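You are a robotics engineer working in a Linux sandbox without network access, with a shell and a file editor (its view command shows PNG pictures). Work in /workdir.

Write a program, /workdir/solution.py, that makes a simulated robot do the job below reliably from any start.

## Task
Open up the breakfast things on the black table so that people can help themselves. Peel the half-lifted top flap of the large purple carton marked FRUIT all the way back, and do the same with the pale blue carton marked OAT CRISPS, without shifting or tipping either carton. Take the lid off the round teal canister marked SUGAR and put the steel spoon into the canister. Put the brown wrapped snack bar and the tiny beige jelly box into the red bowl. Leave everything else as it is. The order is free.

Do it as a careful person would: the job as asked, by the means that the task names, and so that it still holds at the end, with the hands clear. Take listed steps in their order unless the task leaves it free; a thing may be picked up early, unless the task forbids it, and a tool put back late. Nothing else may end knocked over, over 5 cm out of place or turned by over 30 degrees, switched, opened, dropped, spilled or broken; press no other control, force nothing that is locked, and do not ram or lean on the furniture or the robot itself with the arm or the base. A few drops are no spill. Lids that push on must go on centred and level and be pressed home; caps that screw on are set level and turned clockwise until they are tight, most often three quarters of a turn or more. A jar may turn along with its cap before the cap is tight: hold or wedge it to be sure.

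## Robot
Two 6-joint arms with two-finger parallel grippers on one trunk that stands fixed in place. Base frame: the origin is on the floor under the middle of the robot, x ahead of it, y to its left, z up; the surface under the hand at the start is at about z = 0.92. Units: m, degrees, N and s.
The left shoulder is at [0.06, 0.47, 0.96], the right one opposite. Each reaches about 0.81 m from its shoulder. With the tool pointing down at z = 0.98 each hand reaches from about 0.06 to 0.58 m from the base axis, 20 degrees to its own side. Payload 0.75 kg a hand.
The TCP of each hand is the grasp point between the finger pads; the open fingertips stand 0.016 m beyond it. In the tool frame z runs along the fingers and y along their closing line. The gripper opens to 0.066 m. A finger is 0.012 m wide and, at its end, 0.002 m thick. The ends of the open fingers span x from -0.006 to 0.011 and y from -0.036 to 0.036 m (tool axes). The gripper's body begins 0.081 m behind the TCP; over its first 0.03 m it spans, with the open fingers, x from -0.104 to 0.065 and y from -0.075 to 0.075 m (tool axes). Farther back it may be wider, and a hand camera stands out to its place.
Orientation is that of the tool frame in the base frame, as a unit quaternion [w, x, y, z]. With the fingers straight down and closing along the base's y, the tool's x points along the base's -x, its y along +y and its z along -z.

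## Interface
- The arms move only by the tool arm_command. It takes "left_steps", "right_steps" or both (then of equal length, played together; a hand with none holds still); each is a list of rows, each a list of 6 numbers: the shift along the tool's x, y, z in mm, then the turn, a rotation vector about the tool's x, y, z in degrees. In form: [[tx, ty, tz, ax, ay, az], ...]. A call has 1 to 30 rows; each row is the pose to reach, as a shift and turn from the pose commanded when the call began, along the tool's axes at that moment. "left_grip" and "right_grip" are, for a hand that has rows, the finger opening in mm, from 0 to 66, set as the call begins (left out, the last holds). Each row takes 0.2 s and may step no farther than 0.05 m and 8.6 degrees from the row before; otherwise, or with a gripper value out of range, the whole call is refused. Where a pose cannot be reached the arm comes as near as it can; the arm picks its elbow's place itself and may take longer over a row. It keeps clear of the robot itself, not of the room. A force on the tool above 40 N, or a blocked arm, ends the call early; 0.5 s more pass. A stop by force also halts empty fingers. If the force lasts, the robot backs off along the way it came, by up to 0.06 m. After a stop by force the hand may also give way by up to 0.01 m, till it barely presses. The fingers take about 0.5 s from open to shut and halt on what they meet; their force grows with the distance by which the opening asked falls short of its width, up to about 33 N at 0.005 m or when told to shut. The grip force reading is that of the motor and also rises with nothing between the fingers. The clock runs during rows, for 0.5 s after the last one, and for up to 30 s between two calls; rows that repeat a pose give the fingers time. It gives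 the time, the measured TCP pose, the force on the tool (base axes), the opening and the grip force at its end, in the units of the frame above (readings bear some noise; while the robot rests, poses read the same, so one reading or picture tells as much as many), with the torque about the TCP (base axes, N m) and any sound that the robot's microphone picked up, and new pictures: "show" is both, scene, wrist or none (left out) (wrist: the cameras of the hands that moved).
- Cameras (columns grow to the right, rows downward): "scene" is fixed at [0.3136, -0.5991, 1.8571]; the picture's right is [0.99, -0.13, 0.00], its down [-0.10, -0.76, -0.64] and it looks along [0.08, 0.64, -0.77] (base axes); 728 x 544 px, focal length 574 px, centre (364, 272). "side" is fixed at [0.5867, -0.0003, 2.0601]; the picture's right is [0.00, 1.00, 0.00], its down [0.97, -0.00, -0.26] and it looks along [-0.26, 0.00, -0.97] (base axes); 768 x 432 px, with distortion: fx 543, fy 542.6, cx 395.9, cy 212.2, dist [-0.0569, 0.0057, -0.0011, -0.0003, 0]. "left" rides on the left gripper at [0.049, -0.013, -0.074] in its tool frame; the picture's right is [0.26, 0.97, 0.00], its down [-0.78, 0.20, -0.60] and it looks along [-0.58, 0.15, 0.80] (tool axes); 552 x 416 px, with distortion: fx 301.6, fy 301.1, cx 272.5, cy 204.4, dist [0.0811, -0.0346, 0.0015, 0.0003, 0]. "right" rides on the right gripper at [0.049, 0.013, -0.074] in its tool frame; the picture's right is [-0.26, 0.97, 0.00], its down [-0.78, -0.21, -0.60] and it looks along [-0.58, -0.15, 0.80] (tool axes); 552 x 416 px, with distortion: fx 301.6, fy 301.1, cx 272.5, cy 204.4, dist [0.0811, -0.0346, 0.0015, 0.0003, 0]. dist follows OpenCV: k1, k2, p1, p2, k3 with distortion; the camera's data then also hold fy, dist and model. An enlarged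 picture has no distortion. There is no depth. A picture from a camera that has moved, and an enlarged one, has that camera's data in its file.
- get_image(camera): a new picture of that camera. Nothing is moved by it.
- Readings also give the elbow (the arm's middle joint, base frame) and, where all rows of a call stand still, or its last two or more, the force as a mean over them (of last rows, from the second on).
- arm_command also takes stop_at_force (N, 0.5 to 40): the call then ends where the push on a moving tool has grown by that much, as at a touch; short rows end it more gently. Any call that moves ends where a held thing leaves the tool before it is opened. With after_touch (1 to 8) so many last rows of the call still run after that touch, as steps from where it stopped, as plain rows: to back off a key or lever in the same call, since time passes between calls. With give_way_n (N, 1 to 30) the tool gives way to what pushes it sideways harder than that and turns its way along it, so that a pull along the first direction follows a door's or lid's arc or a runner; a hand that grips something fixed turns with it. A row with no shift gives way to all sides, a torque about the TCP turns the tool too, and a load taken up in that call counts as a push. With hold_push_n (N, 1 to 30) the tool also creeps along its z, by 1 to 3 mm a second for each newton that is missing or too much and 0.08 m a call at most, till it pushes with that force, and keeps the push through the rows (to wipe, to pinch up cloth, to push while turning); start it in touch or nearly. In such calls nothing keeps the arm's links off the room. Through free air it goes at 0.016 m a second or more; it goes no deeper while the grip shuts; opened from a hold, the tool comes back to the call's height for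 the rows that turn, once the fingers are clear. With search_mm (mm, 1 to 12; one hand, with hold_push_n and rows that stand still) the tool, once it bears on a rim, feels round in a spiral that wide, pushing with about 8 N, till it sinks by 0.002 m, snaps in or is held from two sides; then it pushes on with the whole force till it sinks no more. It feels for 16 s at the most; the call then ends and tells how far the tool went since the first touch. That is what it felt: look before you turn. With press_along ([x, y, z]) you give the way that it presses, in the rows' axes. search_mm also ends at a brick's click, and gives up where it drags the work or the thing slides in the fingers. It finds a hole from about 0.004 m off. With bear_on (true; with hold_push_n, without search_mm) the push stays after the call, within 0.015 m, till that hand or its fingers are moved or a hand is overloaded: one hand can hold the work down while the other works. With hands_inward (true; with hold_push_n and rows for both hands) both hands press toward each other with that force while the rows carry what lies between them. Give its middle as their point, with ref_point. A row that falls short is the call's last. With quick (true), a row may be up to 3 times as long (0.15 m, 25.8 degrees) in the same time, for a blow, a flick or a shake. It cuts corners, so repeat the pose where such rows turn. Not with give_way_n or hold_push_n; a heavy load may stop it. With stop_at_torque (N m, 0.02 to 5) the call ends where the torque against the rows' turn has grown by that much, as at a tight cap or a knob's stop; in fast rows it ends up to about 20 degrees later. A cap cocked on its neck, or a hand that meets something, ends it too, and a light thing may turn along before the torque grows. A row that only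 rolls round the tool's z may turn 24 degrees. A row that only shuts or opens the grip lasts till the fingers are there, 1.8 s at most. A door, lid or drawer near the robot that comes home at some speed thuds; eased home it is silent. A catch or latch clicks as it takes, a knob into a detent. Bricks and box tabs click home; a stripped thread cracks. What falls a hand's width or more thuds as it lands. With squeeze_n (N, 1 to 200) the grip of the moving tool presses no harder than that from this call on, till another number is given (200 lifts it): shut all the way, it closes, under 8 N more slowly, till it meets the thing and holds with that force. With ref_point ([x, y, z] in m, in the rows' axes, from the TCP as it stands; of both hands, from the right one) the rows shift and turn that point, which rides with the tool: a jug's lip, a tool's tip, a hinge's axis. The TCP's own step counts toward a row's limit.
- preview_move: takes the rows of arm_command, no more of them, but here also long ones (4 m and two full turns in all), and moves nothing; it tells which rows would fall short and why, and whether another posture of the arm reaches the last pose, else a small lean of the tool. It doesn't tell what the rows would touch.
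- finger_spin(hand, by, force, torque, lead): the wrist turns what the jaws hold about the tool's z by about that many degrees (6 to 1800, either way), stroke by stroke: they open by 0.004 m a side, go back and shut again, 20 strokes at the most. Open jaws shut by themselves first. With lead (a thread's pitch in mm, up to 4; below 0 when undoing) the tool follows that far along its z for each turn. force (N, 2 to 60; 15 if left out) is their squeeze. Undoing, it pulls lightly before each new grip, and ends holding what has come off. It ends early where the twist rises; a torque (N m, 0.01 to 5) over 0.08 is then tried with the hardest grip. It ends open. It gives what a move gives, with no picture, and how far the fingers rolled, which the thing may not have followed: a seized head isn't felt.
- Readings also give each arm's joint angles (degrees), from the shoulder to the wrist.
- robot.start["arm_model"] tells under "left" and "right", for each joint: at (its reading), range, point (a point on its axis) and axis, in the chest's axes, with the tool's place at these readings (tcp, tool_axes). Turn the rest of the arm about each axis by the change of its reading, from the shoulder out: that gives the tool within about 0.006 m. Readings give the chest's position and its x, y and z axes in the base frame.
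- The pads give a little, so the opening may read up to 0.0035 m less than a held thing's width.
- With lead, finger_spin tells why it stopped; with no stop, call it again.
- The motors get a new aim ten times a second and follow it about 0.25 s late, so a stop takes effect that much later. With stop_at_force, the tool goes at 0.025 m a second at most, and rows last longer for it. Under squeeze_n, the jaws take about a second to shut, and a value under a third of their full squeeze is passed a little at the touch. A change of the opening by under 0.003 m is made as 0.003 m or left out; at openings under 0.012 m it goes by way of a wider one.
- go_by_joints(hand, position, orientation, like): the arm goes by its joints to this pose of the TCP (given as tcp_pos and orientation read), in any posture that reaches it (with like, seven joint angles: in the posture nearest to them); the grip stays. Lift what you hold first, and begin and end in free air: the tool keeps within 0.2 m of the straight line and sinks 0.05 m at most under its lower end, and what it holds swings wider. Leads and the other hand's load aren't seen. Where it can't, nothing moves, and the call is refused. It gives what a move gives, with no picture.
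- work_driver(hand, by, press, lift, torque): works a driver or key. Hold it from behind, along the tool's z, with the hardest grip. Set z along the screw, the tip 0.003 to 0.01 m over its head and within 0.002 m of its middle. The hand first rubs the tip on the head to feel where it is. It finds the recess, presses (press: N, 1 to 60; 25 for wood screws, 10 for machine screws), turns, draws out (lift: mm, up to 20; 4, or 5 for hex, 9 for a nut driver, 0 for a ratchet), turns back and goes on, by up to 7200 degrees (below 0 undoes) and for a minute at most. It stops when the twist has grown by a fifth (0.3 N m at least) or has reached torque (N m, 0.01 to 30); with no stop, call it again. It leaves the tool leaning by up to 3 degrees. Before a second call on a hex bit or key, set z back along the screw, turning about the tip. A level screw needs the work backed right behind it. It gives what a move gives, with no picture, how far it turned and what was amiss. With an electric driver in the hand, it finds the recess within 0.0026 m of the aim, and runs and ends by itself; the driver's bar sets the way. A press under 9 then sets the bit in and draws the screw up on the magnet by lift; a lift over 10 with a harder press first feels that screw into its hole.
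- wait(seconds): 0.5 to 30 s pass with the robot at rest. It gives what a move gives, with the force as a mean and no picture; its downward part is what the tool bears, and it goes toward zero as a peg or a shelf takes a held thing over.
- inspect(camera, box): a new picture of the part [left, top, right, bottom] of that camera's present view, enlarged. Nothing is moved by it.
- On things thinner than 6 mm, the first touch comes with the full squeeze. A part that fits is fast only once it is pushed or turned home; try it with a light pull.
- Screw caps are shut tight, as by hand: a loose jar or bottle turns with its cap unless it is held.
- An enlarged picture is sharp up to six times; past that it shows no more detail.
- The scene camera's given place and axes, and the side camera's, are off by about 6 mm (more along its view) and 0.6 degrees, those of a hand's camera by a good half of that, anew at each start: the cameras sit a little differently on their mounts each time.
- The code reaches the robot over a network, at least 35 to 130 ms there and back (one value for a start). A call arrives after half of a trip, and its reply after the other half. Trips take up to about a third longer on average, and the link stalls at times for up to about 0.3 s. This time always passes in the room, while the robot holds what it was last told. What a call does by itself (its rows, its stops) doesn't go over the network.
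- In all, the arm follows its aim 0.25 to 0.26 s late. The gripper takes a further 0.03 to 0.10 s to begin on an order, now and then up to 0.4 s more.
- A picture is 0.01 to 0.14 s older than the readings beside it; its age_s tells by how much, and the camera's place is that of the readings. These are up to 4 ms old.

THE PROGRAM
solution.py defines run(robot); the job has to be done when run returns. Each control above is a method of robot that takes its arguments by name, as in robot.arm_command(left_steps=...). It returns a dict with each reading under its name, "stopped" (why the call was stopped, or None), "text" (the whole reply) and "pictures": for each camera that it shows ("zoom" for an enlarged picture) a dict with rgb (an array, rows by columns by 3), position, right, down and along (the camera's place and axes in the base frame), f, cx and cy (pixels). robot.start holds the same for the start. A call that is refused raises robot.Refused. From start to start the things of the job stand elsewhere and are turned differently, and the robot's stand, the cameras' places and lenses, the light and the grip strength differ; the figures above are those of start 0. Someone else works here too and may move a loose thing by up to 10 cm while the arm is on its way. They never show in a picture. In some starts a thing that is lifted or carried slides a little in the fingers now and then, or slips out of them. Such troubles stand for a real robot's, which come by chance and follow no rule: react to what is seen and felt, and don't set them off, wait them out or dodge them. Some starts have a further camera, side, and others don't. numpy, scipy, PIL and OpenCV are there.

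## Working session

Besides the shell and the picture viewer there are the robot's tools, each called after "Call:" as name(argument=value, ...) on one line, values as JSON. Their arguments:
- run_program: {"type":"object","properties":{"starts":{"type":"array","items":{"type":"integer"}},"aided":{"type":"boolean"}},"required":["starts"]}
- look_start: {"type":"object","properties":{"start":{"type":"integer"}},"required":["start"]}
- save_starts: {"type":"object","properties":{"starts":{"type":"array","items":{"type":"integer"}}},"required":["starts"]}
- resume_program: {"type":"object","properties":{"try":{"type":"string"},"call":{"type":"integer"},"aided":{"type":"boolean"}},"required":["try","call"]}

Start 0 reads:
time_s: 0.0
left_tcp_pos: [0.3007, 0.4702, 1.1578]
left_orientation: [-0.003, 0.0, 1.0, 0.0]
left_force: [-0.1, 0.1, 0.1]
left_torque: [-0.03, 0.01, -0.02]
left_opening: 0.066
left_grasp_force: 0.0
left_joint angles: [0.0, -19.2, 0.0, 90.8, 0.0, 108.9, -0.1]
left_elbow: [0.0169, 0.4699, 1.263]
right_tcp_pos: [0.3008, -0.4706, 1.1585]
right_orientation: [-0.003, 0.002, 1.0, -0.001]
right_force: [-1.1, -0.5, 0.4]
right_torque: [0.01, -0.01, 0.0]
right_opening: 0.066
right_grasp_force: 0.0
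right_joint angles: [0.0, -19.2, 0.0, 90.7, -0.1, 108.9, 0.1]
right_elbow: [0.018, -0.4699, 1.263]
chest position: [0.0002, 0.0001, 0.96]
chest axes: [[1.0, 0.0, 0.0], [0.0, 1.0, 0.0], [0.0, 0.0, 1.0]]
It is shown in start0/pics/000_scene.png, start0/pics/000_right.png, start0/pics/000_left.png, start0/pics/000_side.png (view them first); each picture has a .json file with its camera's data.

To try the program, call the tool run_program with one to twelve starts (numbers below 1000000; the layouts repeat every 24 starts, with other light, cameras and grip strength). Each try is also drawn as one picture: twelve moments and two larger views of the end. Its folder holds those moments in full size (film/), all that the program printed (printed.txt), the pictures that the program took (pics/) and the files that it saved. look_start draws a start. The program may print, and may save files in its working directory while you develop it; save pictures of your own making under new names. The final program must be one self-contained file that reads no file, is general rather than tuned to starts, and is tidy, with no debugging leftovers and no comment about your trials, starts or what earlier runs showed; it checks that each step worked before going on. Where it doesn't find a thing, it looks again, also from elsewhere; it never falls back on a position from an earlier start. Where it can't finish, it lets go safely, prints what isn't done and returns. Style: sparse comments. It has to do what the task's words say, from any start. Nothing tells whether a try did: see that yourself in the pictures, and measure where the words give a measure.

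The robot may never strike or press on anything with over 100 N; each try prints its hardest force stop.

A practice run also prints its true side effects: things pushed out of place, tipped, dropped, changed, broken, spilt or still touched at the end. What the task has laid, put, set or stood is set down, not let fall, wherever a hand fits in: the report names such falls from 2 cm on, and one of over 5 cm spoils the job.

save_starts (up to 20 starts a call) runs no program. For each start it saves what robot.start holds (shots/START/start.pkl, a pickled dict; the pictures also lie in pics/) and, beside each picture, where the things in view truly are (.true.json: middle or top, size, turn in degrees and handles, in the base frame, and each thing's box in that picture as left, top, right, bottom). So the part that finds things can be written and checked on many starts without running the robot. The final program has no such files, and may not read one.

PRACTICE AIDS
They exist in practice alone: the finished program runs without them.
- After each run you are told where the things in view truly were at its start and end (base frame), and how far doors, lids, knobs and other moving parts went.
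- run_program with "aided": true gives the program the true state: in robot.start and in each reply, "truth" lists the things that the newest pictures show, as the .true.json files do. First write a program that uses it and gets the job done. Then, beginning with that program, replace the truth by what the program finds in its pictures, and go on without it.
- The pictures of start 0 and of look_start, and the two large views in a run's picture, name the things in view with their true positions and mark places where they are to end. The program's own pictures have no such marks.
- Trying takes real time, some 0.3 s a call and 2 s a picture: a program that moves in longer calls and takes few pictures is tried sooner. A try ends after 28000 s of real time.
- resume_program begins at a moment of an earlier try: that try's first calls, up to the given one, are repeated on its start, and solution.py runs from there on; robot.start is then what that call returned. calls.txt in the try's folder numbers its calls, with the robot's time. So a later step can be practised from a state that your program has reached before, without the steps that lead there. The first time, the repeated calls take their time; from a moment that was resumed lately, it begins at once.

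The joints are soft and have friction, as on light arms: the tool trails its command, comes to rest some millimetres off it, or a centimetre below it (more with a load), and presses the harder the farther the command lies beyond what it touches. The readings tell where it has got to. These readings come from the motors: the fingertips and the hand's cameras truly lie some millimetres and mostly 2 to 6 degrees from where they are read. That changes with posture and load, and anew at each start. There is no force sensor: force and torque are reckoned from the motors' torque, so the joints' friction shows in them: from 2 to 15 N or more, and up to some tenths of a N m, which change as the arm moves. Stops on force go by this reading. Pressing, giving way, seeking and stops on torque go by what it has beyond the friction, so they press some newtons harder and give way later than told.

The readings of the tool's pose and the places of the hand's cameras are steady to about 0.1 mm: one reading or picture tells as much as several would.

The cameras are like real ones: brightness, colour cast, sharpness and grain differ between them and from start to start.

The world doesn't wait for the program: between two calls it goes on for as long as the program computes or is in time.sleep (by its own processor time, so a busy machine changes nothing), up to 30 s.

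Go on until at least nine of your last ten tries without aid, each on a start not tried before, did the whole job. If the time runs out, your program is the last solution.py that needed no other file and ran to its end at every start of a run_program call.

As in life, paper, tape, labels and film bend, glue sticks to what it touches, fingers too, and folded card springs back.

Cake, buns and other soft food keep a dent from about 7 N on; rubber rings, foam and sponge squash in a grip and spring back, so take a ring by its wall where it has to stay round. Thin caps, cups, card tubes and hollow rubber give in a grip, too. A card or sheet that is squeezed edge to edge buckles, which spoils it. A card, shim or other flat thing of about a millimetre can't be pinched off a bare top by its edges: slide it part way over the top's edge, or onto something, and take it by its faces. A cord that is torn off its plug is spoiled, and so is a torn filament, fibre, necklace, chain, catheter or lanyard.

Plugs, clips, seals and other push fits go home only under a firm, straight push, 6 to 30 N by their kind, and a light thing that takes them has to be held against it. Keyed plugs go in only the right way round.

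```bash
cd /workdir; ls -laR . | head -60; nproc; free -g; python3 -c "import numpy, scipy, cv2, PIL; print(numpy.__version__, scipy.__version__, cv2.__version__, PIL.__version__)"; pip list 2>/dev/null
```

```text
.:
total 16
drwxr-xr-x  4 agent agent 4096 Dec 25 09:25 .
drwxr-xr-x 22 root  root  4096 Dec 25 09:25 ..
drwxr-xr-x  2 agent agent 4096 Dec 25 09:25 pics
drwxr-xr-x  3 agent agent 4096 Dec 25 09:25 start0

./pics:
total 8
drwxr-xr-x 2 agent agent 4096 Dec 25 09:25 .
drwxr-xr-x 4 agent agent 4096 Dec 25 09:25 ..

./start0:
total 12
drwxr-xr-x 3 agent agent 4096 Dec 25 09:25 .
drwxr-xr-x 4 agent agent 4096 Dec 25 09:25 ..
drwxr-xr-x 2 agent agent 4096 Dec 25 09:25 pics

./start0/pics:
total 1616
drwxr-xr-x 2 agent agent   4096 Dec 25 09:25 .
drwxr-xr-x 3 agent agent   4096 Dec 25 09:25 ..
-rw-r--r-- 1 agent agent    275 Jan  1  1970 000_left.json
-rw-r--r-- 1 agent agent 333478 Jan  1  1970 000_left.png
-rw-r--r-- 1 agent agent    279 Jan  1  1970 000_right.json
-rw-r--r-- 1 agent agent 262740 Jan  1  1970 000_right.png
-rw-r--r-- 1 agent agent    198 Jan  1  1970 000_scene.json
-rw-r--r-- 1 agent agent 527116 Jan  1  1970 000_scene.png
-rw-r--r-- 1 agent agent    275 Jan  1  1970 000_side.json
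-rw-r--r-- 1 agent agent 498349 Jan  1  1970 000_side.png
2
               total        used        free      shared  buff/cache   available
Mem:               3           0           3           0           0           3
Swap:              0           0           0
2.3.5 1.16.1 4.12.0 12.3.0
```

View /workdir/start0/pics/000_scene.png

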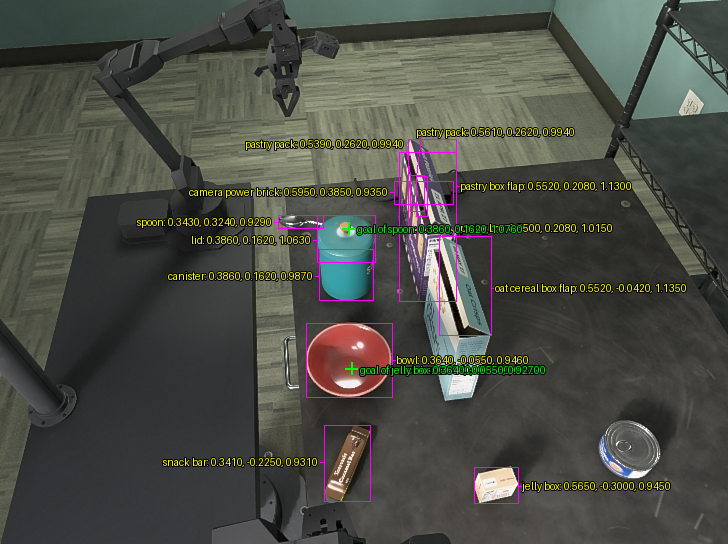

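View /workdir/start0/pics/000_right.png

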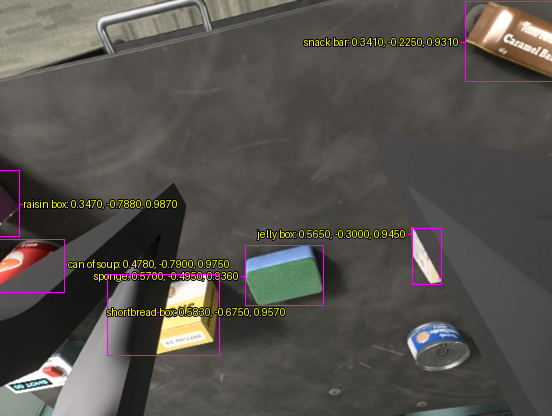

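View /workdir/start0/pics/000_left.png

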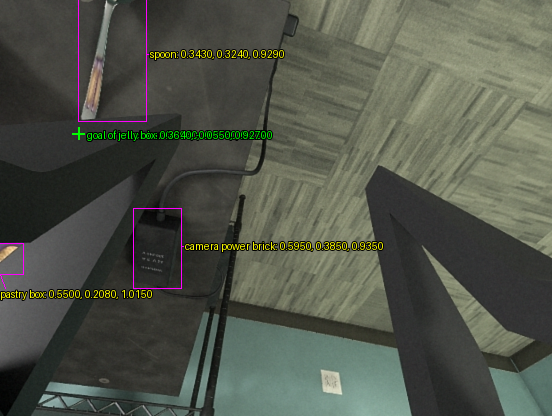

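View /workdir/start0/pics/000_side.png

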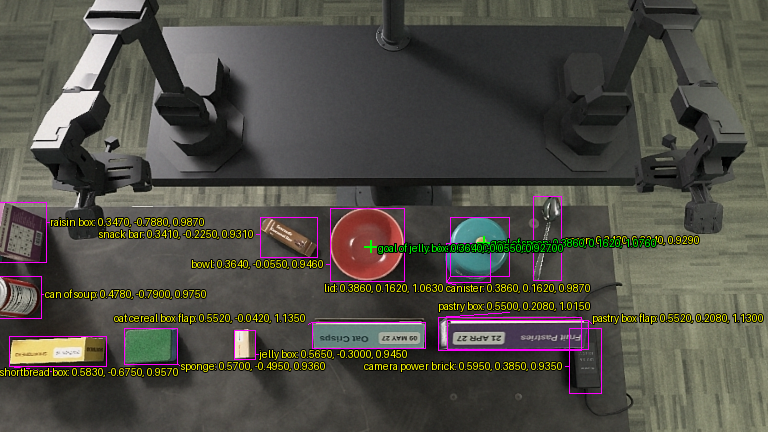

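Call:
save_starts(starts=[0,1,2,3,4,5,6,7,8,9,10,11])

```text
shots/0: start.pkl, pics/000_scene.true.json, pics/000_right.true.json, pics/000_left.true.json, pics/000_side.true.json
shots/1: start.pkl, pics/000_scene.true.json, pics/000_right.true.json, pics/000_left.true.json, pics/000_side.true.json
shots/2: start.pkl, pics/000_scene.true.json, pics/000_right.true.json, pics/000_left.true.json, pics/000_side.true.json
shots/3: start.pkl, pics/000_scene.true.json, pics/000_right.true.json, pics/000_left.true.json, pics/000_side.true.json
shots/4: start.pkl, pics/000_scene.true.json, pics/000_right.true.json, pics/000_left.true.json, pics/000_side.true.json
shots/5: start.pkl, pics/000_scene.true.json, pics/000_right.true.json, pics/000_left.true.json, pics/000_side.true.json
shots/6: start.pkl, pics/000_scene.true.json, pics/000_right.true.json, pics/000_left.true.json, pics/000_side.true.json
shots/7: start.pkl, pics/000_scene.true.json, pics/000_right.true.json, pics/000_left.true.json, pics/000_side.true.json
shots/8: start.pkl, pics/000_scene.true.json, pics/000_right.true.json, pics/000_left.true.json, pics/000_side.true.json
shots/9: start.pkl, pics/000_scene.true.json, pics/000_right.true.json, pics/000_left.true.json, pics/000_side.true.json
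shots/10: start.pkl, pics/000_scene.true.json, pics/000_right.true.json, pics/000_left.true.json, pics/000_side.true.json
shots/11: start.pkl, pics/000_scene.true.json, pics/000_right.true.json, pics/000_left.true.json, pics/000_side.true.json
```

```bash
cd /workdir; cat start0/pics/*.json
```

```text
{"position": [0.2527, 0.4573, 1.2322], "right": [-0.2551, 0.9669, 0.0031], "down": [0.7804, 0.204, 0.5911], "along": [0.5708, 0.1531, -0.8067], "f": 301.6, "cx": 272.5, "cy": 204.4, "fy": 301.1, "dist": [0.0811, -0.0346, 0.0015, 0.0003, 0], "model": "radial", "age_s": 0.099}{"position": [0.2527, -0.4568, 1.2324], "right": [0.2601, 0.9656, -0.0024], "down": [0.7782, -0.2081, 0.5925], "along": [0.5716, -0.1559, -0.8056], "f": 301.6, "cx": 272.5, "cy": 204.4, "fy": 301.1, "dist": [0.0811, -0.0346, 0.0015, 0.0003, 0], "model": "radial", "age_s": 0.081}{"position": [0.3136, -0.5991, 1.8571], "right": [0.9916, -0.1296, 0.0], "down": [-0.0993, -0.7594, -0.643], "along": [0.0833, 0.6375, -0.7659], "f": 574.3, "cx": 364.0, "cy": 272.0, "age_s": 0.071}{"position": [0.5867, -0.0003, 2.0601], "right": [0.0049, 1.0, 0.0], "down": [0.9666, -0.0047, -0.2563], "along": [-0.2563, 0.0013, -0.9666], "f": 543.0, "cx": 395.9, "cy": 212.2, "fy": 542.6, "dist": [-0.0569, 0.0057, -0.0011, -0.0003, 0], "model": "radial", "age_s": 0.108}
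```

Call:
save_starts(starts=[12,13,14,15,16,17,18,19,20,21,22,23])

```text
shots/12: start.pkl, pics/000_scene.true.json, pics/000_right.true.json, pics/000_left.true.json, pics/000_side.true.json
shots/13: start.pkl, pics/000_scene.true.json, pics/000_right.true.json, pics/000_left.true.json, pics/000_side.true.json
shots/14: start.pkl, pics/000_scene.true.json, pics/000_right.true.json, pics/000_left.true.json, pics/000_side.true.json
shots/15: start.pkl, pics/000_scene.true.json, pics/000_right.true.json, pics/000_left.true.json, pics/000_side.true.json
shots/16: start.pkl, pics/000_scene.true.json, pics/000_right.true.json, pics/000_left.true.json, pics/000_side.true.json
shots/17: start.pkl, pics/000_scene.true.json, pics/000_right.true.json, pics/000_left.true.json, pics/000_side.true.json
shots/18: start.pkl, pics/000_scene.true.json, pics/000_right.true.json, pics/000_left.true.json, pics/000_side.true.json
shots/19: start.pkl, pics/000_scene.true.json, pics/000_right.true.json, pics/000_left.true.json, pics/000_side.true.json
shots/20: start.pkl, pics/000_scene.true.json, pics/000_right.true.json, pics/000_left.true.json, pics/000_side.true.json
shots/21: start.pkl, pics/000_scene.true.json, pics/000_right.true.json, pics/000_left.true.json, pics/000_side.true.json
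shots/22: start.pkl, pics/000_scene.true.json, pics/000_right.true.json, pics/000_left.true.json, pics/000_side.true.json
shots/23: start.pkl, pics/000_scene.true.json, pics/000_right.true.json, pics/000_left.true.json, pics/000_side.true.json
```

```bash
cd /workdir; ls -R shots/0; python3 -c "
import pickle
d=pickle.load(open('shots/0/start.pkl','rb'))
for k,v in d.items():
    if k=='pictures':
        for c,p in v.items():
            print(c,{a:(b.shape if hasattr(b,'shape') else b) for a,b in p.items()})
    else: print(k,repr(v))
"; for c in scene side right left; do cat shots/0/pics/000_$c.true.json; echo; done
```

```text
shots/0:
pics
start.pkl

shots/0/pics:
000_left.json
000_left.png
000_left.true.json
000_right.json
000_right.png
000_right.true.json
000_scene.json
000_scene.png
000_scene.true.json
000_side.json
000_side.png
000_side.true.json
stopped None
text 'time_s: 0.0\nleft_tcp_pos: [0.3007, 0.4702, 1.1578]\nleft_orientation: [-0.003, 0.0, 1.0, 0.0]\nleft_force: [-0.1, 0.1, 0.1]\nleft_torque: [-0.03, 0.01, -0.02]\nleft_opening: 0.066\nleft_grasp_force: 0.0\nleft_joint angles: [0.0, -19.2, 0.0, 90.8, 0.0, 108.9, -0.1]\nleft_elbow: [0.0169, 0.4699, 1.263]\nright_tcp_pos: [0.3008, -0.4706, 1.1585]\nright_orientation: [-0.003, 0.002, 1.0, -0.001]\nright_force: [-1.1, -0.5, 0.4]\nright_torque: [0.01, -0.01, 0.0]\nright_opening: 0.066\nright_grasp_force: 0.0\nright_joint angles: [0.0, -19.2, 0.0, 90.7, -0.1, 108.9, 0.1]\nright_elbow: [0.018, -0.4699, 1.263]\nchest position: [0.0002, 0.0001, 0.96]\nchest axes: [[1.0, 0.0, 0.0], [0.0, 1.0, 0.0], [0.0, 0.0, 1.0]]'
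time_s 0.0
left_tcp_pos [0.3007, 0.4702, 1.1578]
left_orientation [-0.003, 0.0, 1.0, 0.0]
left_force [-0.1, 0.1, 0.1]
left_torque [-0.03, 0.01, -0.02]
left_opening 0.066
left_grasp_force 0.0
left_joint angles [0.0, -19.2, 0.0, 90.8, 0.0, 108.9, -0.1]
left_elbow [0.0169, 0.4699, 1.263]
right_tcp_pos [0.3008, -0.4706, 1.1585]
right_orientation [-0.003, 0.002, 1.0, -0.001]
right_force [-1.1, -0.5, 0.4]
right_torque [0.01, -0.01, 0.0]
right_opening 0.066
right_grasp_force 0.0
right_joint angles [0.0, -19.2, 0.0, 90.7, -0.1, 108.9, 0.1]
right_elbow [0.018, -0.4699, 1.263]
chest position [0.0002, 0.0001, 0.96]
chest axes [[1.0, 0.0, 0.0], [0.0, 1.0, 0.0], [0.0, 0.0, 1.0]]
scene {'position': (3,), 'right': (3,), 'down': (3,), 'along': (3,), 'f': 574.3, 'cx': 364.0, 'cy': 272.0, 'age_s': 0.071, 'rgb': (544, 728, 3)}
right {'position': (3,), 'right': (3,), 'down': (3,), 'along': (3,), 'f': 301.6, 'cx': 272.5, 'cy': 204.4, 'fy': 301.1, 'dist': (5,), 'model': 'radial', 'age_s': 0.081, 'rgb': (416, 552, 3)}
left {'position': (3,), 'right': (3,), 'down': (3,), 'along': (3,), 'f': 301.6, 'cx': 272.5, 'cy': 204.4, 'fy': 301.1, 'dist': (5,), 'model': 'radial', 'age_s': 0.099, 'rgb': (416, 552, 3)}
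side {'position': (3,), 'right': (3,), 'down': (3,), 'along': (3,), 'f': 543.0, 'cx': 395.9, 'cy': 212.2, 'fy': 542.6, 'dist': (5,), 'model': 'radial', 'age_s': 0.108, 'rgb': (432, 768, 3)}
arm_model {'left': {'at': [-0.04, -19.22, 0.0, 90.82, -0.01, 108.87, -0.13], 'range': [[-175.0, 175.0], [-104.0, 70.0], [0.0, 0.0], [2.0, 178.0], [-175.0, 175.0], [-105.0, 126.0], [-175.0, 175.0]], 'point': [[0.06, 0.47, -0.048], [0.06, 0.47, 0.0], [0.06, 0.47, 0.0], [0.0175, 0.47, 0.3029], [0.2073, 0.4701, 0.366], [0.3022, 0.4702, 0.3976], [0.3013, 0.4702, 0.2928]], 'axis': [[0.0, 0.0, -1.0], [-0.0007, 1.0, 0.0], [0.0, 0.0, 0.0], [-0.0007, 1.0, 0.0], [-0.9489, -0.0007, -0.3156], [-0.0007, 1.0, 0.0001], [0.0082, -0.0001, 1.0]], 'slides': [False, False, False, False, False, False, False], 'tcp': [0.3006, 0.4702, 0.1978], 'tool_axes': [[-1.0, 0.0008, 0.0074], [0.0008, 1.0, 0.0001], [-0.0074, 0.0001, -1.0]]}, 'right': {'at': [0.0, -19.21, 0.0, 90.71, -0.13, 108.88, 0.13], 'range': [[-175.0, 175.0], [-104.0, 70.0], [0.0, 0.0], [2.0, 178.0], [-175.0, 175.0], [-105.0, 126.0], [-175.0, 175.0]], 'point': [[0.06, -0.47, -0.0481], [0.06, -0.47, 0.0], [0.06, -0.47, 0.0], [0.0175, -0.47, 0.3029], [0.2072, -0.47, 0.3664], [0.302, -0.47, 0.3981], [0.3013, -0.4702, 0.2934]], 'axis': [[0.0, 0.0, 1.0], [0.0001, 1.0, 0.0], [0.0, 0.0, 0.0], [0.0001, 1.0, 0.0], [0.9483, -0.0001, 0.3174], [0.0008, 1.0, -0.0021], [-0.0064, -0.0021, -1.0]], 'slides': [False, False, False, False, False, False, False], 'tcp': [0.3008, -0.4704, 0.1984], 'tool_axes': [[-1.0, 0.0038, 0.0056], [0.0038, 1.0, -0.0021], [-0.0056, -0.0021, -1.0]]}}
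{"time_s": 0.0, "things": [{"name": "pastry box flap", "centre": [0.552, 0.208, 1.13], "handles": [[0.536, 0.208, 1.144]], "moves": "turns", "axis": [0.0, 1.0, 0.0], "pivot": [0.577, 0.208, 1.111], "now": 39.6, "shut_open": [0.0, 170.0], "box": [408, 139, 456, 232]}, {"name": "oat cereal box flap", "centre": [0.552, -0.042, 1.135], "handles": [[0.538, -0.042, 1.149]], "moves": "turns", "axis": [0.0, 1.0, 0.0], "pivot": [0.574, -0.042, 1.118], "now": 39.8, "shut_open": [0.0, 170.0], "box": [439, 236, 491, 335]}, {"name": "canister", "centre": [0.386, 0.162, 0.987], "size": [0.106, 0.106, 0.135], "yaw": 76.0, "tilt": 0, "foot_top_z": [0.92, 1.055], "box": [319, 249, 373, 300]}, {"name": "spoon", "centre": [0.343, 0.324, 0.929], "size": [0.189, 0.039, 0.018], "yaw": 164.0, "tilt": 0, "foot_top_z": [0.92, 0.938], "handles": [[0.368, 0.317, 0.928]], "box": [278, 215, 323, 228]}, {"name": "snack bar", "centre": [0.341, -0.225, 0.931], "size": [0.125, 0.034, 0.021], "yaw": 60.0, "tilt": 0, "foot_top_z": [0.92, 0.941], "box": [324, 425, 370, 501]}, {"name": "bowl", "centre": [0.364, -0.055, 0.946], "size": [0.148, 0.144, 0.051], "yaw": 172.0, "tilt": 0, "foot_top_z": [0.92, 0.971], "box": [306, 323, 392, 397]}, {"name": "jelly box", "centre": [0.565, -0.3, 0.945], "size": [0.054, 0.029, 0.05], "yaw": -176.0, "tilt": 0, "foot_top_z": [0.92, 0.97], "box": [474, 467, 518, 503]}, {"name": "lid", "centre": [0.386, 0.162, 1.063], "size": [0.112, 0.112, 0.044], "yaw": 76.0, "tilt": 0, "foot_top_z": [1.041, 1.085], "handles": [[0.386, 0.162, 1.08]], "box": [317, 215, 375, 262]}, {"name": "sponge", "centre": [0.57, -0.495, 0.936], "corners": [[0.603, -0.538, 0.923], [0.597, -0.448, 0.923], [0.537, -0.452, 0.923], [0.543, -0.542, 0.937]], "top_z": 0.952}, {"name": "pastry pack", "centre":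 [0.539, 0.262, 0.994], "size": [0.1, 0.02, 0.14], "yaw": -90.0, "tilt": 0, "foot_top_z": [0.924, 1.064], "box": [410, 175, 424, 211]}, {"name": "raisin box", "centre": [0.347, -0.788, 0.987], "size": [0.098, 0.036, 0.135], "yaw": 0.0, "tilt": 0, "foot_top_z": [0.92, 1.055]}, {"name": "pastry pack", "centre": [0.561, 0.262, 0.994], "size": [0.1, 0.02, 0.14], "yaw": -90.0, "tilt": 0, "foot_top_z": [0.924, 1.064], "box": [416, 176, 427, 216]}, {"name": "camera power brick", "centre": [0.595, 0.385, 0.935], "size": [0.05, 0.118, 0.03], "yaw": -90.0, "tilt": 0, "foot_top_z": [0.92, 0.95], "box": [394, 181, 453, 204]}, {"name": "pastry box", "centre": [0.55, 0.208, 1.015], "size": [0.235, 0.053, 0.191], "yaw": -90.0, "tilt": 0, "foot_top_z": [0.92, 1.111], "box": [399, 152, 456, 301]}, {"name": "shortbread box", "centre": [0.583, -0.675, 0.957], "size": [0.15, 0.045, 0.075], "yaw": -87.0, "tilt": 0, "foot_top_z": [0.92, 0.995]}, {"name": "can of soup", "centre": [0.478, -0.79, 0.975], "size": [0.075, 0.075, 0.11], "yaw": -70.0, "tilt": 0, "foot_top_z": [0.92, 1.03]}]}
{"time_s": 0.0, "things": [{"name": "pastry box flap", "centre": [0.552, 0.208, 1.13], "handles": [[0.536, 0.208, 1.144]], "moves": "turns", "axis": [0.0, 1.0, 0.0], "pivot": [0.577, 0.208, 1.111], "now": 39.6, "shut_open": [0.0, 170.0], "box": [447, 320, 588, 349]}, {"name": "oat cereal box flap", "centre": [0.552, -0.042, 1.135], "handles": [[0.538, -0.042, 1.149]], "moves": "turns", "axis": [0.0, 1.0, 0.0], "pivot": [0.574, -0.042, 1.118], "now": 39.8, "shut_open": [0.0, 170.0], "box": [312, 322, 425, 348]}, {"name": "canister", "centre": [0.386, 0.162, 0.987], "size": [0.106, 0.106, 0.135], "yaw": 76.0, "tilt": 0, "foot_top_z": [0.92, 1.055], "box": [446, 243, 490, 282]}, {"name": "spoon", "centre": [0.343,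 0.324, 0.929], "size": [0.189, 0.039, 0.018], "yaw": 164.0, "tilt": 0, "foot_top_z": [0.92, 0.938], "handles": [[0.368, 0.317, 0.928]], "box": [533, 196, 561, 280]}, {"name": "snack bar", "centre": [0.341, -0.225, 0.931], "size": [0.125, 0.034, 0.021], "yaw": 60.0, "tilt": 0, "foot_top_z": [0.92, 0.941], "box": [260, 217, 317, 257]}, {"name": "bowl", "centre": [0.364, -0.055, 0.946], "size": [0.148, 0.144, 0.051], "yaw": 172.0, "tilt": 0, "foot_top_z": [0.92, 0.971], "box": [330, 208, 404, 281]}, {"name": "jelly box", "centre": [0.565, -0.3, 0.945], "size": [0.054, 0.029, 0.05], "yaw": -176.0, "tilt": 0, "foot_top_z": [0.92, 0.97], "box": [234, 330, 255, 359]}, {"name": "lid", "centre": [0.386, 0.162, 1.063], "size": [0.112, 0.112, 0.044], "yaw": 76.0, "tilt": 0, "foot_top_z": [1.041, 1.085], "handles": [[0.386, 0.162, 1.08]], "box": [450, 217, 509, 276]}, {"name": "sponge", "centre": [0.57, -0.495, 0.936], "corners": [[0.603, -0.538, 0.923], [0.597, -0.448, 0.923], [0.537, -0.452, 0.923], [0.543, -0.542, 0.937]], "top_z": 0.952, "box": [124, 328, 177, 364]}, {"name": "pastry pack", "centre": [0.539, 0.262, 0.994], "size": [0.1, 0.02, 0.14], "yaw": -90.0, "tilt": 0, "foot_top_z": [0.924, 1.064]}, {"name": "raisin box", "centre": [0.347, -0.788, 0.987], "size": [0.098, 0.036, 0.135], "yaw": 0.0, "tilt": 0, "foot_top_z": [0.92, 1.055], "box": [-4, 202, 46, 262]}, {"name": "pastry pack", "centre": [0.561, 0.262, 0.994], "size": [0.1, 0.02, 0.14], "yaw": -90.0, "tilt": 0, "foot_top_z": [0.924, 1.064]}, {"name": "camera power brick", "centre": [0.595, 0.385, 0.935], "size": [0.05, 0.118, 0.03], "yaw": -90.0, "tilt": 0, "foot_top_z": [0.92, 0.95], "box": [569, 328, 601, 393]}, {"name": "pastry box", "centre": [0.55, 0.208, 1.015], "size": [0.235, 0.053, 0.191], "yaw": -90.0,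 "tilt": 0, "foot_top_z": [0.92, 1.111], "box": [438, 317, 581, 350]}, {"name": "shortbread box", "centre": [0.583, -0.675, 0.957], "size": [0.15, 0.045, 0.075], "yaw": -87.0, "tilt": 0, "foot_top_z": [0.92, 0.995], "box": [9, 336, 106, 366]}, {"name": "can of soup", "centre": [0.478, -0.79, 0.975], "size": [0.075, 0.075, 0.11], "yaw": -70.0, "tilt": 0, "foot_top_z": [0.92, 1.03], "box": [-4, 276, 41, 318]}]}
{"time_s": 0.0, "things": [{"name": "pastry box flap", "centre": [0.552, 0.208, 1.13], "handles": [[0.536, 0.208, 1.144]], "moves": "turns", "axis": [0.0, 1.0, 0.0], "pivot": [0.577, 0.208, 1.111], "now": 39.6, "shut_open": [0.0, 170.0]}, {"name": "oat cereal box flap", "centre": [0.552, -0.042, 1.135], "handles": [[0.538, -0.042, 1.149]], "moves": "turns", "axis": [0.0, 1.0, 0.0], "pivot": [0.574, -0.042, 1.118], "now": 39.8, "shut_open": [0.0, 170.0]}, {"name": "canister", "centre": [0.386, 0.162, 0.987], "size": [0.106, 0.106, 0.135], "yaw": 76.0, "tilt": 0, "foot_top_z": [0.92, 1.055]}, {"name": "spoon", "centre": [0.343, 0.324, 0.929], "size": [0.189, 0.039, 0.018], "yaw": 164.0, "tilt": 0, "foot_top_z": [0.92, 0.938], "handles": [[0.368, 0.317, 0.928]]}, {"name": "snack bar", "centre": [0.341, -0.225, 0.931], "size": [0.125, 0.034, 0.021], "yaw": 60.0, "tilt": 0, "foot_top_z": [0.92, 0.941], "box": [465, 1, 559, 81]}, {"name": "bowl", "centre": [0.364, -0.055, 0.946], "size": [0.148, 0.144, 0.051], "yaw": 172.0, "tilt": 0, "foot_top_z": [0.92, 0.971]}, {"name": "jelly box", "centre": [0.565, -0.3, 0.945], "size": [0.054, 0.029, 0.05], "yaw": -176.0, "tilt": 0, "foot_top_z": [0.92, 0.97], "box": [412, 228, 441, 284]}, {"name": "lid", "centre": [0.386, 0.162, 1.063], "size": [0.112, 0.112, 0.044], "yaw": 76.0, "tilt": 0, "foot_top_z": [1.041, 1.085], "handles":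 [[0.386, 0.162, 1.08]]}, {"name": "sponge", "centre": [0.57, -0.495, 0.936], "corners": [[0.603, -0.538, 0.923], [0.597, -0.448, 0.923], [0.537, -0.452, 0.923], [0.543, -0.542, 0.937]], "top_z": 0.952, "box": [245, 245, 323, 305]}, {"name": "pastry pack", "centre": [0.539, 0.262, 0.994], "size": [0.1, 0.02, 0.14], "yaw": -90.0, "tilt": 0, "foot_top_z": [0.924, 1.064]}, {"name": "raisin box", "centre": [0.347, -0.788, 0.987], "size": [0.098, 0.036, 0.135], "yaw": 0.0, "tilt": 0, "foot_top_z": [0.92, 1.055], "box": [-13, 170, 19, 236]}, {"name": "pastry pack", "centre": [0.561, 0.262, 0.994], "size": [0.1, 0.02, 0.14], "yaw": -90.0, "tilt": 0, "foot_top_z": [0.924, 1.064]}, {"name": "camera power brick", "centre": [0.595, 0.385, 0.935], "size": [0.05, 0.118, 0.03], "yaw": -90.0, "tilt": 0, "foot_top_z": [0.92, 0.95]}, {"name": "pastry box", "centre": [0.55, 0.208, 1.015], "size": [0.235, 0.053, 0.191], "yaw": -90.0, "tilt": 0, "foot_top_z": [0.92, 1.111]}, {"name": "shortbread box", "centre": [0.583, -0.675, 0.957], "size": [0.15, 0.045, 0.075], "yaw": -87.0, "tilt": 0, "foot_top_z": [0.92, 0.995], "box": [107, 274, 219, 355]}, {"name": "can of soup", "centre": [0.478, -0.79, 0.975], "size": [0.075, 0.075, 0.11], "yaw": -70.0, "tilt": 0, "foot_top_z": [0.92, 1.03], "box": [-13, 239, 64, 292]}]}
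{"time_s": 0.0, "things": [{"name": "pastry box flap", "centre": [0.552, 0.208, 1.13], "handles": [[0.536, 0.208, 1.144]], "moves": "turns", "axis": [0.0, 1.0, 0.0], "pivot": [0.577, 0.208, 1.111], "now": 39.6, "shut_open": [0.0, 170.0]}, {"name": "oat cereal box flap", "centre": [0.552, -0.042, 1.135], "handles": [[0.538, -0.042, 1.149]], "moves": "turns", "axis": [0.0, 1.0, 0.0], "pivot": [0.574, -0.042, 1.118], "now": 39.8, "shut_open": [0.0, 170.0]}, {"name": "canister", "centre": [0.386, 0.162, 0.987], "size": [0.106, 0.106, 0.135], "yaw": 76.0, "tilt": 0, "foot_top_z": [0.92, 1.055]}, {"name": "spoon", "centre": [0.343, 0.324, 0.929], "size": [0.189, 0.039, 0.018], "yaw": 164.0, "tilt": 0, "foot_top_z": [0.92, 0.938], "handles": [[0.368, 0.317, 0.928]], "box": [78, -10, 146, 121]}, {"name": "snack bar", "centre": [0.341, -0.225, 0.931], "size": [0.125, 0.034, 0.021], "yaw": 60.0, "tilt": 0, "foot_top_z": [0.92, 0.941]}, {"name": "bowl", "centre": [0.364, -0.055, 0.946], "size": [0.148, 0.144, 0.051], "yaw": 172.0, "tilt": 0, "foot_top_z": [0.92, 0.971]}, {"name": "jelly box", "centre": [0.565, -0.3, 0.945], "size": [0.054, 0.029, 0.05], "yaw": -176.0, "tilt": 0, "foot_top_z": [0.92, 0.97]}, {"name": "lid", "centre": [0.386, 0.162, 1.063], "size": [0.112, 0.112, 0.044], "yaw": 76.0, "tilt": 0, "foot_top_z": [1.041, 1.085], "handles": [[0.386, 0.162, 1.08]]}, {"name": "sponge", "centre": [0.57, -0.495, 0.936], "corners": [[0.603, -0.538, 0.923], [0.597, -0.448, 0.923], [0.537, -0.452, 0.923], [0.543, -0.542, 0.937]], "top_z": 0.952}, {"name": "pastry pack", "centre": [0.539, 0.262, 0.994], "size": [0.1, 0.02, 0.14], "yaw": -90.0, "tilt": 0, "foot_top_z": [0.924, 1.064]}, {"name": "raisin box", "centre": [0.347, -0.788, 0.987], "size": [0.098, 0.036, 0.135], "yaw": 0.0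, "tilt": 0, "foot_top_z": [0.92, 1.055]}, {"name": "pastry pack", "centre": [0.561, 0.262, 0.994], "size": [0.1, 0.02, 0.14], "yaw": -90.0, "tilt": 0, "foot_top_z": [0.924, 1.064]}, {"name": "camera power brick", "centre": [0.595, 0.385, 0.935], "size": [0.05, 0.118, 0.03], "yaw": -90.0, "tilt": 0, "foot_top_z": [0.92, 0.95], "box": [133, 208, 181, 288]}, {"name": "pastry box", "centre": [0.55, 0.208, 1.015], "size": [0.235, 0.053, 0.191], "yaw": -90.0, "tilt": 0, "foot_top_z": [0.92, 1.111], "box": [-13, 243, 23, 274]}, {"name": "shortbread box", "centre": [0.583, -0.675, 0.957], "size": [0.15, 0.045, 0.075], "yaw": -87.0, "tilt": 0, "foot_top_z": [0.92, 0.995]}, {"name": "can of soup", "centre": [0.478, -0.79, 0.975], "size": [0.075, 0.075, 0.11], "yaw": -70.0, "tilt": 0, "foot_top_z": [0.92, 1.03]}]}
```

```bash
cd /workdir; mkdir -p dev view; cat > dev/survey.py <<'E'
import pickle, json, os, numpy as np
from PIL import Image
names=['pastry box','pastry box flap','oat cereal box','oat cereal box flap','canister','lid','spoon','bowl','snack bar','jelly box']
T={}
for s in range(24):
    th={}
    for c in ['scene','side','left','right']:
        f=f'shots/{s}/pics/000_{c}.true.json'
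        if os.path.exists(f):
            for t in json.load(open(f))['things']: th.setdefault(t['name'],t)
    T[s]=th
for n in names:
    print(n)
    for s in range(24):
        t=T[s].get(n)
        print('  ',s,{k:v for k,v in t.items() if k not in('name','box','moves','tilt')} if t else None)
for s in range(24):
    d=pickle.load(open(f'shots/{s}/start.pkl','rb'))
    print(s,list(d['pictures']),d['left_tcp_pos'],d['right_tcp_pos'],d['chest position'],d['pictures']['scene']['position'],d['pictures']['scene']['along'],d['pictures']['scene']['f'],d['pictures']['scene']['rgb'].shape)
for s in range(24):
    print(s,[(n,t['centre']) for n,t in T[s].items() if n not in names and n!='pastry pack'])
E
python3 dev/survey.py > view/survey.txt; head -125 view/survey.txt | cut -c1-220
```

```text
pastry box
   0 {'centre': [0.55, 0.208, 1.015], 'size': [0.235, 0.053, 0.191], 'yaw': -90.0, 'foot_top_z': [0.92, 1.111]}
   1 None
   2 {'centre': [0.55, 0.214, 1.015], 'size': [0.235, 0.053, 0.191], 'yaw': -90.0, 'foot_top_z': [0.92, 1.111]}
   3 {'centre': [0.55, 0.194, 1.015], 'size': [0.235, 0.053, 0.191], 'yaw': -90.0, 'foot_top_z': [0.92, 1.111]}
   4 {'centre': [0.55, 0.202, 1.015], 'size': [0.235, 0.053, 0.191], 'yaw': -90.0, 'foot_top_z': [0.92, 1.111]}
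   5 None
   6 None
   7 None
   8 None
   9 None
   10 None
   11 None
   12 None
   13 None
   14 None
   15 None
   16 None
   17 None
   18 None
   19 None
   20 None
   21 None
   22 {'centre': [0.55, 0.184, 1.015], 'size': [0.235, 0.053, 0.191], 'yaw': -90.0, 'foot_top_z': [0.92, 1.111]}
   23 None
pastry box flap
   0 {'centre': [0.552, 0.208, 1.13], 'handles': [[0.536, 0.208, 1.144]], 'axis': [0.0, 1.0, 0.0], 'pivot': [0.577, 0.208, 1.111], 'now': 39.6, 'shut_open': [0.0, 170.0]}
   1 {'centre': [0.552, 0.216, 1.13], 'handles': [[0.536, 0.216, 1.144]], 'axis': [0.0, 1.0, 0.0], 'pivot': [0.577, 0.216, 1.111], 'now': 39.6, 'shut_open': [0.0, 170.0]}
   2 {'centre': [0.552, 0.214, 1.13], 'handles': [[0.536, 0.214, 1.144]], 'axis': [0.0, 1.0, 0.0], 'pivot': [0.577, 0.214, 1.111], 'now': 39.6, 'shut_open': [0.0, 170.0]}
   3 {'centre': [0.552, 0.194, 1.13], 'handles': [[0.536, 0.194, 1.144]], 'axis': [0.0, 1.0, 0.0], 'pivot': [0.577, 0.194, 1.111], 'now': 39.6, 'shut_open': [0.0, 170.0]}
   4 {'centre': [0.552, 0.202, 1.13], 'handles': [[0.536, 0.202, 1.144]], 'axis': [0.0, 1.0, 0.0], 'pivot': [0.577, 0.202, 1.111], 'now': 39.6, 'shut_open': [0.0, 170.0]}
   5 {'centre': [0.552, 0.049, 1.13], 'handles': [[0.536, 0.049, 1.144]], 'axis': [0.0, 1.0, 0.0], 'pivot': [0.577, 0.049, 1.111], 'now': 39.6, 'shut_open': [0.0, 170.0]}
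   6 {'centre': [0.602, 0.112, 1.13], 'handles': [[0.586, 0.112, 1.144]], 'axis': [0.0, 1.0, 0.0], 'pivot': [0.627, 0.112, 1.111], 'now': 39.6, 'shut_open': [0.0, 170.0]}
   7 {'centre': [0.587, 0.08, 1.13], 'handles': [[0.571, 0.08, 1.144]], 'axis': [0.0, 1.0, 0.0], 'pivot': [0.612, 0.08, 1.111], 'now': 39.6, 'shut_open': [0.0, 170.0]}
   8 {'centre': [0.552, 0.064, 1.13], 'handles': [[0.536, 0.064, 1.144]], 'axis': [0.0, 1.0, 0.0], 'pivot': [0.577, 0.064, 1.111], 'now': 39.6, 'shut_open': [0.0, 170.0]}
   9 {'centre': [0.552, 0.171, 1.13], 'handles': [[0.536, 0.171, 1.144]], 'axis': [0.0, 1.0, 0.0], 'pivot': [0.577, 0.171, 1.111], 'now': 39.6, 'shut_open': [0.0, 170.0]}
   10 {'centre': [0.552, 0.099, 1.13], 'handles': [[0.536, 0.099, 1.144]], 'axis': [0.0, 1.0, 0.0], 'pivot': [0.577, 0.099, 1.111], 'now': 39.6, 'shut_open': [0.0, 170.0]}
   11 {'centre': [0.602, 0.112, 1.13], 'handles': [[0.586, 0.112, 1.144]], 'axis': [0.0, 1.0, 0.0], 'pivot': [0.627, 0.112, 1.111], 'now': 39.6, 'shut_open': [0.0, 170.0]}
   12 {'centre': [0.569, 0.13, 1.13], 'handles': [[0.553, 0.13, 1.144]], 'axis': [0.0, 1.0, 0.0], 'pivot': [0.594, 0.13, 1.111], 'now': 39.6, 'shut_open': [0.0, 170.0]}
   13 {'centre': [0.552, 0.127, 1.13], 'handles': [[0.536, 0.127, 1.144]], 'axis': [0.0, 1.0, 0.0], 'pivot': [0.577, 0.127, 1.111], 'now': 39.6, 'shut_open': [0.0, 170.0]}
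   14 {'centre': [0.602, 0.103, 1.13], 'handles': [[0.586, 0.103, 1.144]], 'axis': [0.0, 1.0, 0.0], 'pivot': [0.627, 0.103, 1.111], 'now': 39.6, 'shut_open': [0.0, 170.0]}
   15 {'centre': [0.552, 0.142, 1.13], 'handles': [[0.536, 0.142, 1.144]], 'axis': [0.0, 1.0, 0.0], 'pivot': [0.577, 0.142, 1.111], 'now': 39.6, 'shut_open': [0.0, 170.0]}
   16 {'centre': [0.552, 0.115, 1.13], 'handles': [[0.536, 0.115, 1.144]], 'axis': [0.0, 1.0, 0.0], 'pivot': [0.577, 0.115, 1.111], 'now': 39.6, 'shut_open': [0.0, 170.0]}
   17 {'centre': [0.572, 0.13, 1.13], 'handles': [[0.556, 0.13, 1.144]], 'axis': [0.0, 1.0, 0.0], 'pivot': [0.597, 0.13, 1.111], 'now': 39.6, 'shut_open': [0.0, 170.0]}
   18 {'centre': [0.552, 0.157, 1.13], 'handles': [[0.536, 0.157, 1.144]], 'axis': [0.0, 1.0, 0.0], 'pivot': [0.577, 0.157, 1.111], 'now': 39.6, 'shut_open': [0.0, 170.0]}
   19 {'centre': [0.552, 0.14, 1.13], 'handles': [[0.536, 0.14, 1.144]], 'axis': [0.0, 1.0, 0.0], 'pivot': [0.577, 0.14, 1.111], 'now': 39.6, 'shut_open': [0.0, 170.0]}
   20 {'centre': [0.552, 0.119, 1.13], 'handles': [[0.536, 0.119, 1.144]], 'axis': [0.0, 1.0, 0.0], 'pivot': [0.577, 0.119, 1.111], 'now': 39.6, 'shut_open': [0.0, 170.0]}
   21 {'centre': [0.602, 0.149, 1.13], 'handles': [[0.586, 0.149, 1.144]], 'axis': [0.0, 1.0, 0.0], 'pivot': [0.627, 0.149, 1.111], 'now': 39.6, 'shut_open': [0.0, 170.0]}
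   22 {'centre': [0.552, 0.184, 1.13], 'handles': [[0.536, 0.184, 1.144]], 'axis': [0.0, 1.0, 0.0], 'pivot': [0.577, 0.184, 1.111], 'now': 39.6, 'shut_open': [0.0, 170.0]}
   23 {'centre': [0.552, 0.096, 1.13], 'handles': [[0.536, 0.096, 1.144]], 'axis': [0.0, 1.0, 0.0], 'pivot': [0.577, 0.096, 1.111], 'now': 39.6, 'shut_open': [0.0, 170.0]}
oat cereal box
   0 None
   1 None
   2 None
   3 None
   4 None
   5 {'centre': [0.55, -0.201, 1.019], 'size': [0.186, 0.049, 0.198], 'yaw': -90.0, 'foot_top_z': [0.92, 1.118]}
   6 None
   7 {'centre': [0.585, -0.17, 1.019], 'size': [0.186, 0.049, 0.198], 'yaw': -90.0, 'foot_top_z': [0.92, 1.118]}
   8 {'centre': [0.55, -0.186, 1.019], 'size': [0.186, 0.049, 0.198], 'yaw': -90.0, 'foot_top_z': [0.92, 1.118]}
   9 None
   10 None
   11 None
   12 None
   13 None
   14 None
   15 None
   16 {'centre': [0.55, -0.135, 1.019], 'size': [0.186, 0.049, 0.198], 'yaw': -90.0, 'foot_top_z': [0.92, 1.118]}
   17 None
   18 None
   19 None
   20 None
   21 None
   22 None
   23 {'centre': [0.55, -0.154, 1.019], 'size': [0.186, 0.049, 0.198], 'yaw': -90.0, 'foot_top_z': [0.92, 1.118]}
oat cereal box flap
   0 {'centre': [0.552, -0.042, 1.135], 'handles': [[0.538, -0.042, 1.149]], 'axis': [0.0, 1.0, 0.0], 'pivot': [0.574, -0.042, 1.118], 'now': 39.8, 'shut_open': [0.0, 170.0]}
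   1 {'centre': [0.552, -0.034, 1.135], 'handles': [[0.538, -0.034, 1.149]], 'axis': [0.0, 1.0, 0.0], 'pivot': [0.574, -0.034, 1.118], 'now': 39.8, 'shut_open': [0.0, 170.0]}
   2 {'centre': [0.552, -0.036, 1.135], 'handles': [[0.538, -0.036, 1.149]], 'axis': [0.0, 1.0, 0.0], 'pivot': [0.574, -0.036, 1.118], 'now': 39.8, 'shut_open': [0.0, 170.0]}
   3 {'centre': [0.552, -0.056, 1.135], 'handles': [[0.538, -0.056, 1.149]], 'axis': [0.0, 1.0, 0.0], 'pivot': [0.574, -0.056, 1.118], 'now': 39.8, 'shut_open': [0.0, 170.0]}
   4 {'centre': [0.552, -0.048, 1.135], 'handles': [[0.538, -0.048, 1.149]], 'axis': [0.0, 1.0, 0.0], 'pivot': [0.574, -0.048, 1.118], 'now': 39.8, 'shut_open': [0.0, 170.0]}
   5 {'centre': [0.552, -0.201, 1.135], 'handles': [[0.538, -0.201, 1.149]], 'axis': [0.0, 1.0, 0.0], 'pivot': [0.574, -0.201, 1.118], 'now': 39.8, 'shut_open': [0.0, 170.0]}
   6 {'centre': [0.602, -0.138, 1.135], 'handles': [[0.588, -0.138, 1.149]], 'axis': [0.0, 1.0, 0.0], 'pivot': [0.624, -0.138, 1.118], 'now': 39.8, 'shut_open': [0.0, 170.0]}
   7 {'centre': [0.587, -0.17, 1.135], 'handles': [[0.573, -0.17, 1.149]], 'axis': [0.0, 1.0, 0.0], 'pivot': [0.609, -0.17, 1.118], 'now': 39.8, 'shut_open': [0.0, 170.0]}
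   8 {'centre': [0.552, -0.186, 1.135], 'handles': [[0.538, -0.186, 1.149]], 'axis': [0.0, 1.0, 0.0], 'pivot': [0.574, -0.186, 1.118], 'now': 39.8, 'shut_open': [0.0, 170.0]}
   9 {'centre': [0.552, -0.079, 1.135], 'handles': [[0.538, -0.079, 1.149]], 'axis': [0.0, 1.0, 0.0], 'pivot': [0.574, -0.079, 1.118], 'now': 39.8, 'shut_open': [0.0, 170.0]}
   10 {'centre': [0.552, -0.151, 1.135], 'handles': [[0.538, -0.151, 1.149]], 'axis': [0.0, 1.0, 0.0], 'pivot': [0.574, -0.151, 1.118], 'now': 39.8, 'shut_open': [0.0, 170.0]}
   11 {'centre': [0.602, -0.138, 1.135], 'handles': [[0.588, -0.138, 1.149]], 'axis': [0.0, 1.0, 0.0], 'pivot': [0.624, -0.138, 1.118], 'now': 39.8, 'shut_open': [0.0, 170.0]}
   12 {'centre': [0.569, -0.12, 1.135], 'handles': [[0.555, -0.12, 1.149]], 'axis': [0.0, 1.0, 0.0], 'pivot': [0.591, -0.12, 1.118], 'now': 39.8, 'shut_open': [0.0, 170.0]}
   13 {'centre': [0.552, -0.123, 1.135], 'handles': [[0.538, -0.123, 1.149]], 'axis': [0.0, 1.0, 0.0], 'pivot': [0.574, -0.123, 1.118], 'now': 39.8, 'shut_open': [0.0, 170.0]}
   14 {'centre': [0.602, -0.147, 1.135], 'handles': [[0.588, -0.147, 1.149]], 'axis': [0.0, 1.0, 0.0], 'pivot': [0.624, -0.147, 1.118], 'now': 39.8, 'shut_open': [0.0, 170.0]}
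   15 {'centre': [0.552, -0.108, 1.135], 'handles': [[0.538, -0.108, 1.149]], 'axis': [0.0, 1.0, 0.0], 'pivot': [0.574, -0.108, 1.118], 'now': 39.8, 'shut_open': [0.0, 170.0]}
   16 {'centre': [0.552, -0.135, 1.135], 'handles': [[0.538, -0.135, 1.149]], 'axis': [0.0, 1.0, 0.0], 'pivot': [0.574, -0.135, 1.118], 'now': 39.8, 'shut_open': [0.0, 170.0]}
   17 {'centre': [0.572, -0.12, 1.135], 'handles': [[0.558, -0.12, 1.149]], 'axis': [0.0, 1.0, 0.0], 'pivot': [0.594, -0.12, 1.118], 'now': 39.8, 'shut_open': [0.0, 170.0]}
   18 {'centre': [0.552, -0.093, 1.135], 'handles': [[0.538, -0.093, 1.149]], 'axis': [0.0, 1.0, 0.0], 'pivot': [0.574, -0.093, 1.118], 'now': 39.8, 'shut_open': [0.0, 170.0]}
   19 {'centre': [0.552, -0.11, 1.135], 'handles': [[0.538, -0.11, 1.149]], 'axis': [0.0, 1.0, 0.0], 'pivot': [0.574, -0.11, 1.118], 'now': 39.8, 'shut_open': [0.0, 170.0]}
   20 {'centre': [0.552, -0.131, 1.135], 'handles': [[0.538, -0.131, 1.149]], 'axis': [0.0, 1.0, 0.0], 'pivot': [0.574, -0.131, 1.118], 'now': 39.8, 'shut_open': [0.0, 170.0]}
   21 {'centre': [0.602, -0.101, 1.135], 'handles': [[0.588, -0.101, 1.149]], 'axis': [0.0, 1.0, 0.0], 'pivot': [0.624, -0.101, 1.118], 'now': 39.8, 'shut_open': [0.0, 170.0]}
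   22 {'centre': [0.552, -0.066, 1.135], 'handles': [[0.538, -0.066, 1.149]], 'axis': [0.0, 1.0, 0.0], 'pivot': [0.574, -0.066, 1.118], 'now': 39.8, 'shut_open': [0.0, 170.0]}
   23 {'centre': [0.552, -0.154, 1.135], 'handles': [[0.538, -0.154, 1.149]], 'axis': [0.0, 1.0, 0.0], 'pivot': [0.574, -0.154, 1.118], 'now': 39.8, 'shut_open': [0.0, 170.0]}
canister
   0 {'centre': [0.386, 0.162, 0.987], 'size': [0.106, 0.106, 0.135], 'yaw': 76.0, 'foot_top_z': [0.92, 1.055]}
   1 {'centre': [0.364, 0.15, 0.987], 'size': [0.106, 0.106, 0.135], 'yaw': -11.0, 'foot_top_z': [0.92, 1.055]}
   2 {'centre': [0.434, 0.149, 0.987], 'size': [0.106, 0.106, 0.135], 'yaw': -89.0, 'foot_top_z': [0.92, 1.055]}
   3 {'centre': [0.417, 0.153, 0.987], 'size': [0.106, 0.106, 0.135], 'yaw': 3.0, 'foot_top_z': [0.92, 1.055]}
   4 {'centre': [0.371, 0.13, 0.987], 'size': [0.106, 0.106, 0.135], 'yaw': -159.0, 'foot_top_z': [0.92, 1.055]}
   5 {'centre': [0.43, 0.032, 0.987], 'size': [0.106, 0.106, 0.135], 'yaw': -65.0, 'foot_top_z': [0.92, 1.055]}
   6 {'centre': [0.393, 0.056, 0.987], 'size': [0.106, 0.106, 0.135], 'yaw': -163.0, 'foot_top_z': [0.92, 1.055]}
   7 {'centre': [0.346, 0.02, 0.987], 'size': [0.106, 0.106, 0.135], 'yaw': -109.0, 'foot_top_z': [0.92, 1.055]}
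   8 {'centre': [0.435, 0.001, 0.987], 'size': [0.106, 0.106, 0.135], 'yaw': 7.0, 'foot_top_z': [0.92, 1.055]}
   9 {'centre': [0.364, 0.1, 0.987], 'size': [0.106, 0.106, 0.135], 'yaw': -11.0, 'foot_top_z': [0.92, 1.055]}
   10 {'centre': [0.362, 0.041, 0.987], 'size': [0.106, 0.106, 0.135], 'yaw': 130.0, 'foot_top_z': [0.92, 1.055]}
   11 {'centre': [0.427, 0.024, 0.987], 'size': [0.106, 0.106, 0.135], 'yaw': 168.0, 'foot_top_z': [0.92, 1.055]}
   12 {'centre': [0.369, 0.059, 0.987], 'size': [0.106, 0.106, 0.135], 'yaw': -79.0, 'foot_top_z': [0.92, 1.055]}
   13 {'centre': [0.334, 0.085, 0.987], 'size': [0.106, 0.106, 0.135], 'yaw': 7.0, 'foot_top_z': [0.92, 1.055]}
   14 {'centre': [0.425, 0.034, 0.987], 'size': [0.106, 0.106, 0.135], 'yaw': -165.0, 'foot_top_z': [0.92, 1.055]}
   15 {'centre': [0.331, 0.101, 0.987], 'size': [0.106, 0.106, 0.135], 'yaw': 86.0, 'foot_top_z': [0.92, 1.055]}
   16 {'centre': [0.448, 0.057, 0.987], 'size': [0.106, 0.106, 0.135], 'yaw': -175.0, 'foot_top_z': [0.92, 1.055]}
   17 {'centre': [0.45, 0.082, 0.987], 'size': [0.106, 0.106, 0.135], 'yaw': 177.0, 'foot_top_z': [0.92, 1.055]}
   18 {'centre': [0.423, 0.093, 0.987], 'size': [0.106, 0.106, 0.135], 'yaw': -168.0, 'foot_top_z': [0.92, 1.055]}
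   19 {'centre': [0.367, 0.075, 0.987], 'size': [0.106, 0.106, 0.135], 'yaw': 75.0, 'foot_top_z': [0.92, 1.055]}
   20 {'centre': [0.372, 0.051, 0.987], 'size': [0.106, 0.106, 0.135], 'yaw': -102.0, 'foot_top_z': [0.92, 1.055]}
   21 {'centre': [0.385, 0.081, 0.987], 'size': [0.106, 0.106, 0.135], 'yaw': 176.0, 'foot_top_z': [0.92, 1.055]}
   22 {'centre': [0.442, 0.108, 0.987], 'size': [0.106, 0.106, 0.135], 'yaw': -6.0, 'foot_top_z': [0.92, 1.055]}
   23 {'centre': [0.389, 0.038, 0.987], 'size': [0.106, 0.106, 0.135], 'yaw': -171.0, 'foot_top_z': [0.92, 1.055]}
```

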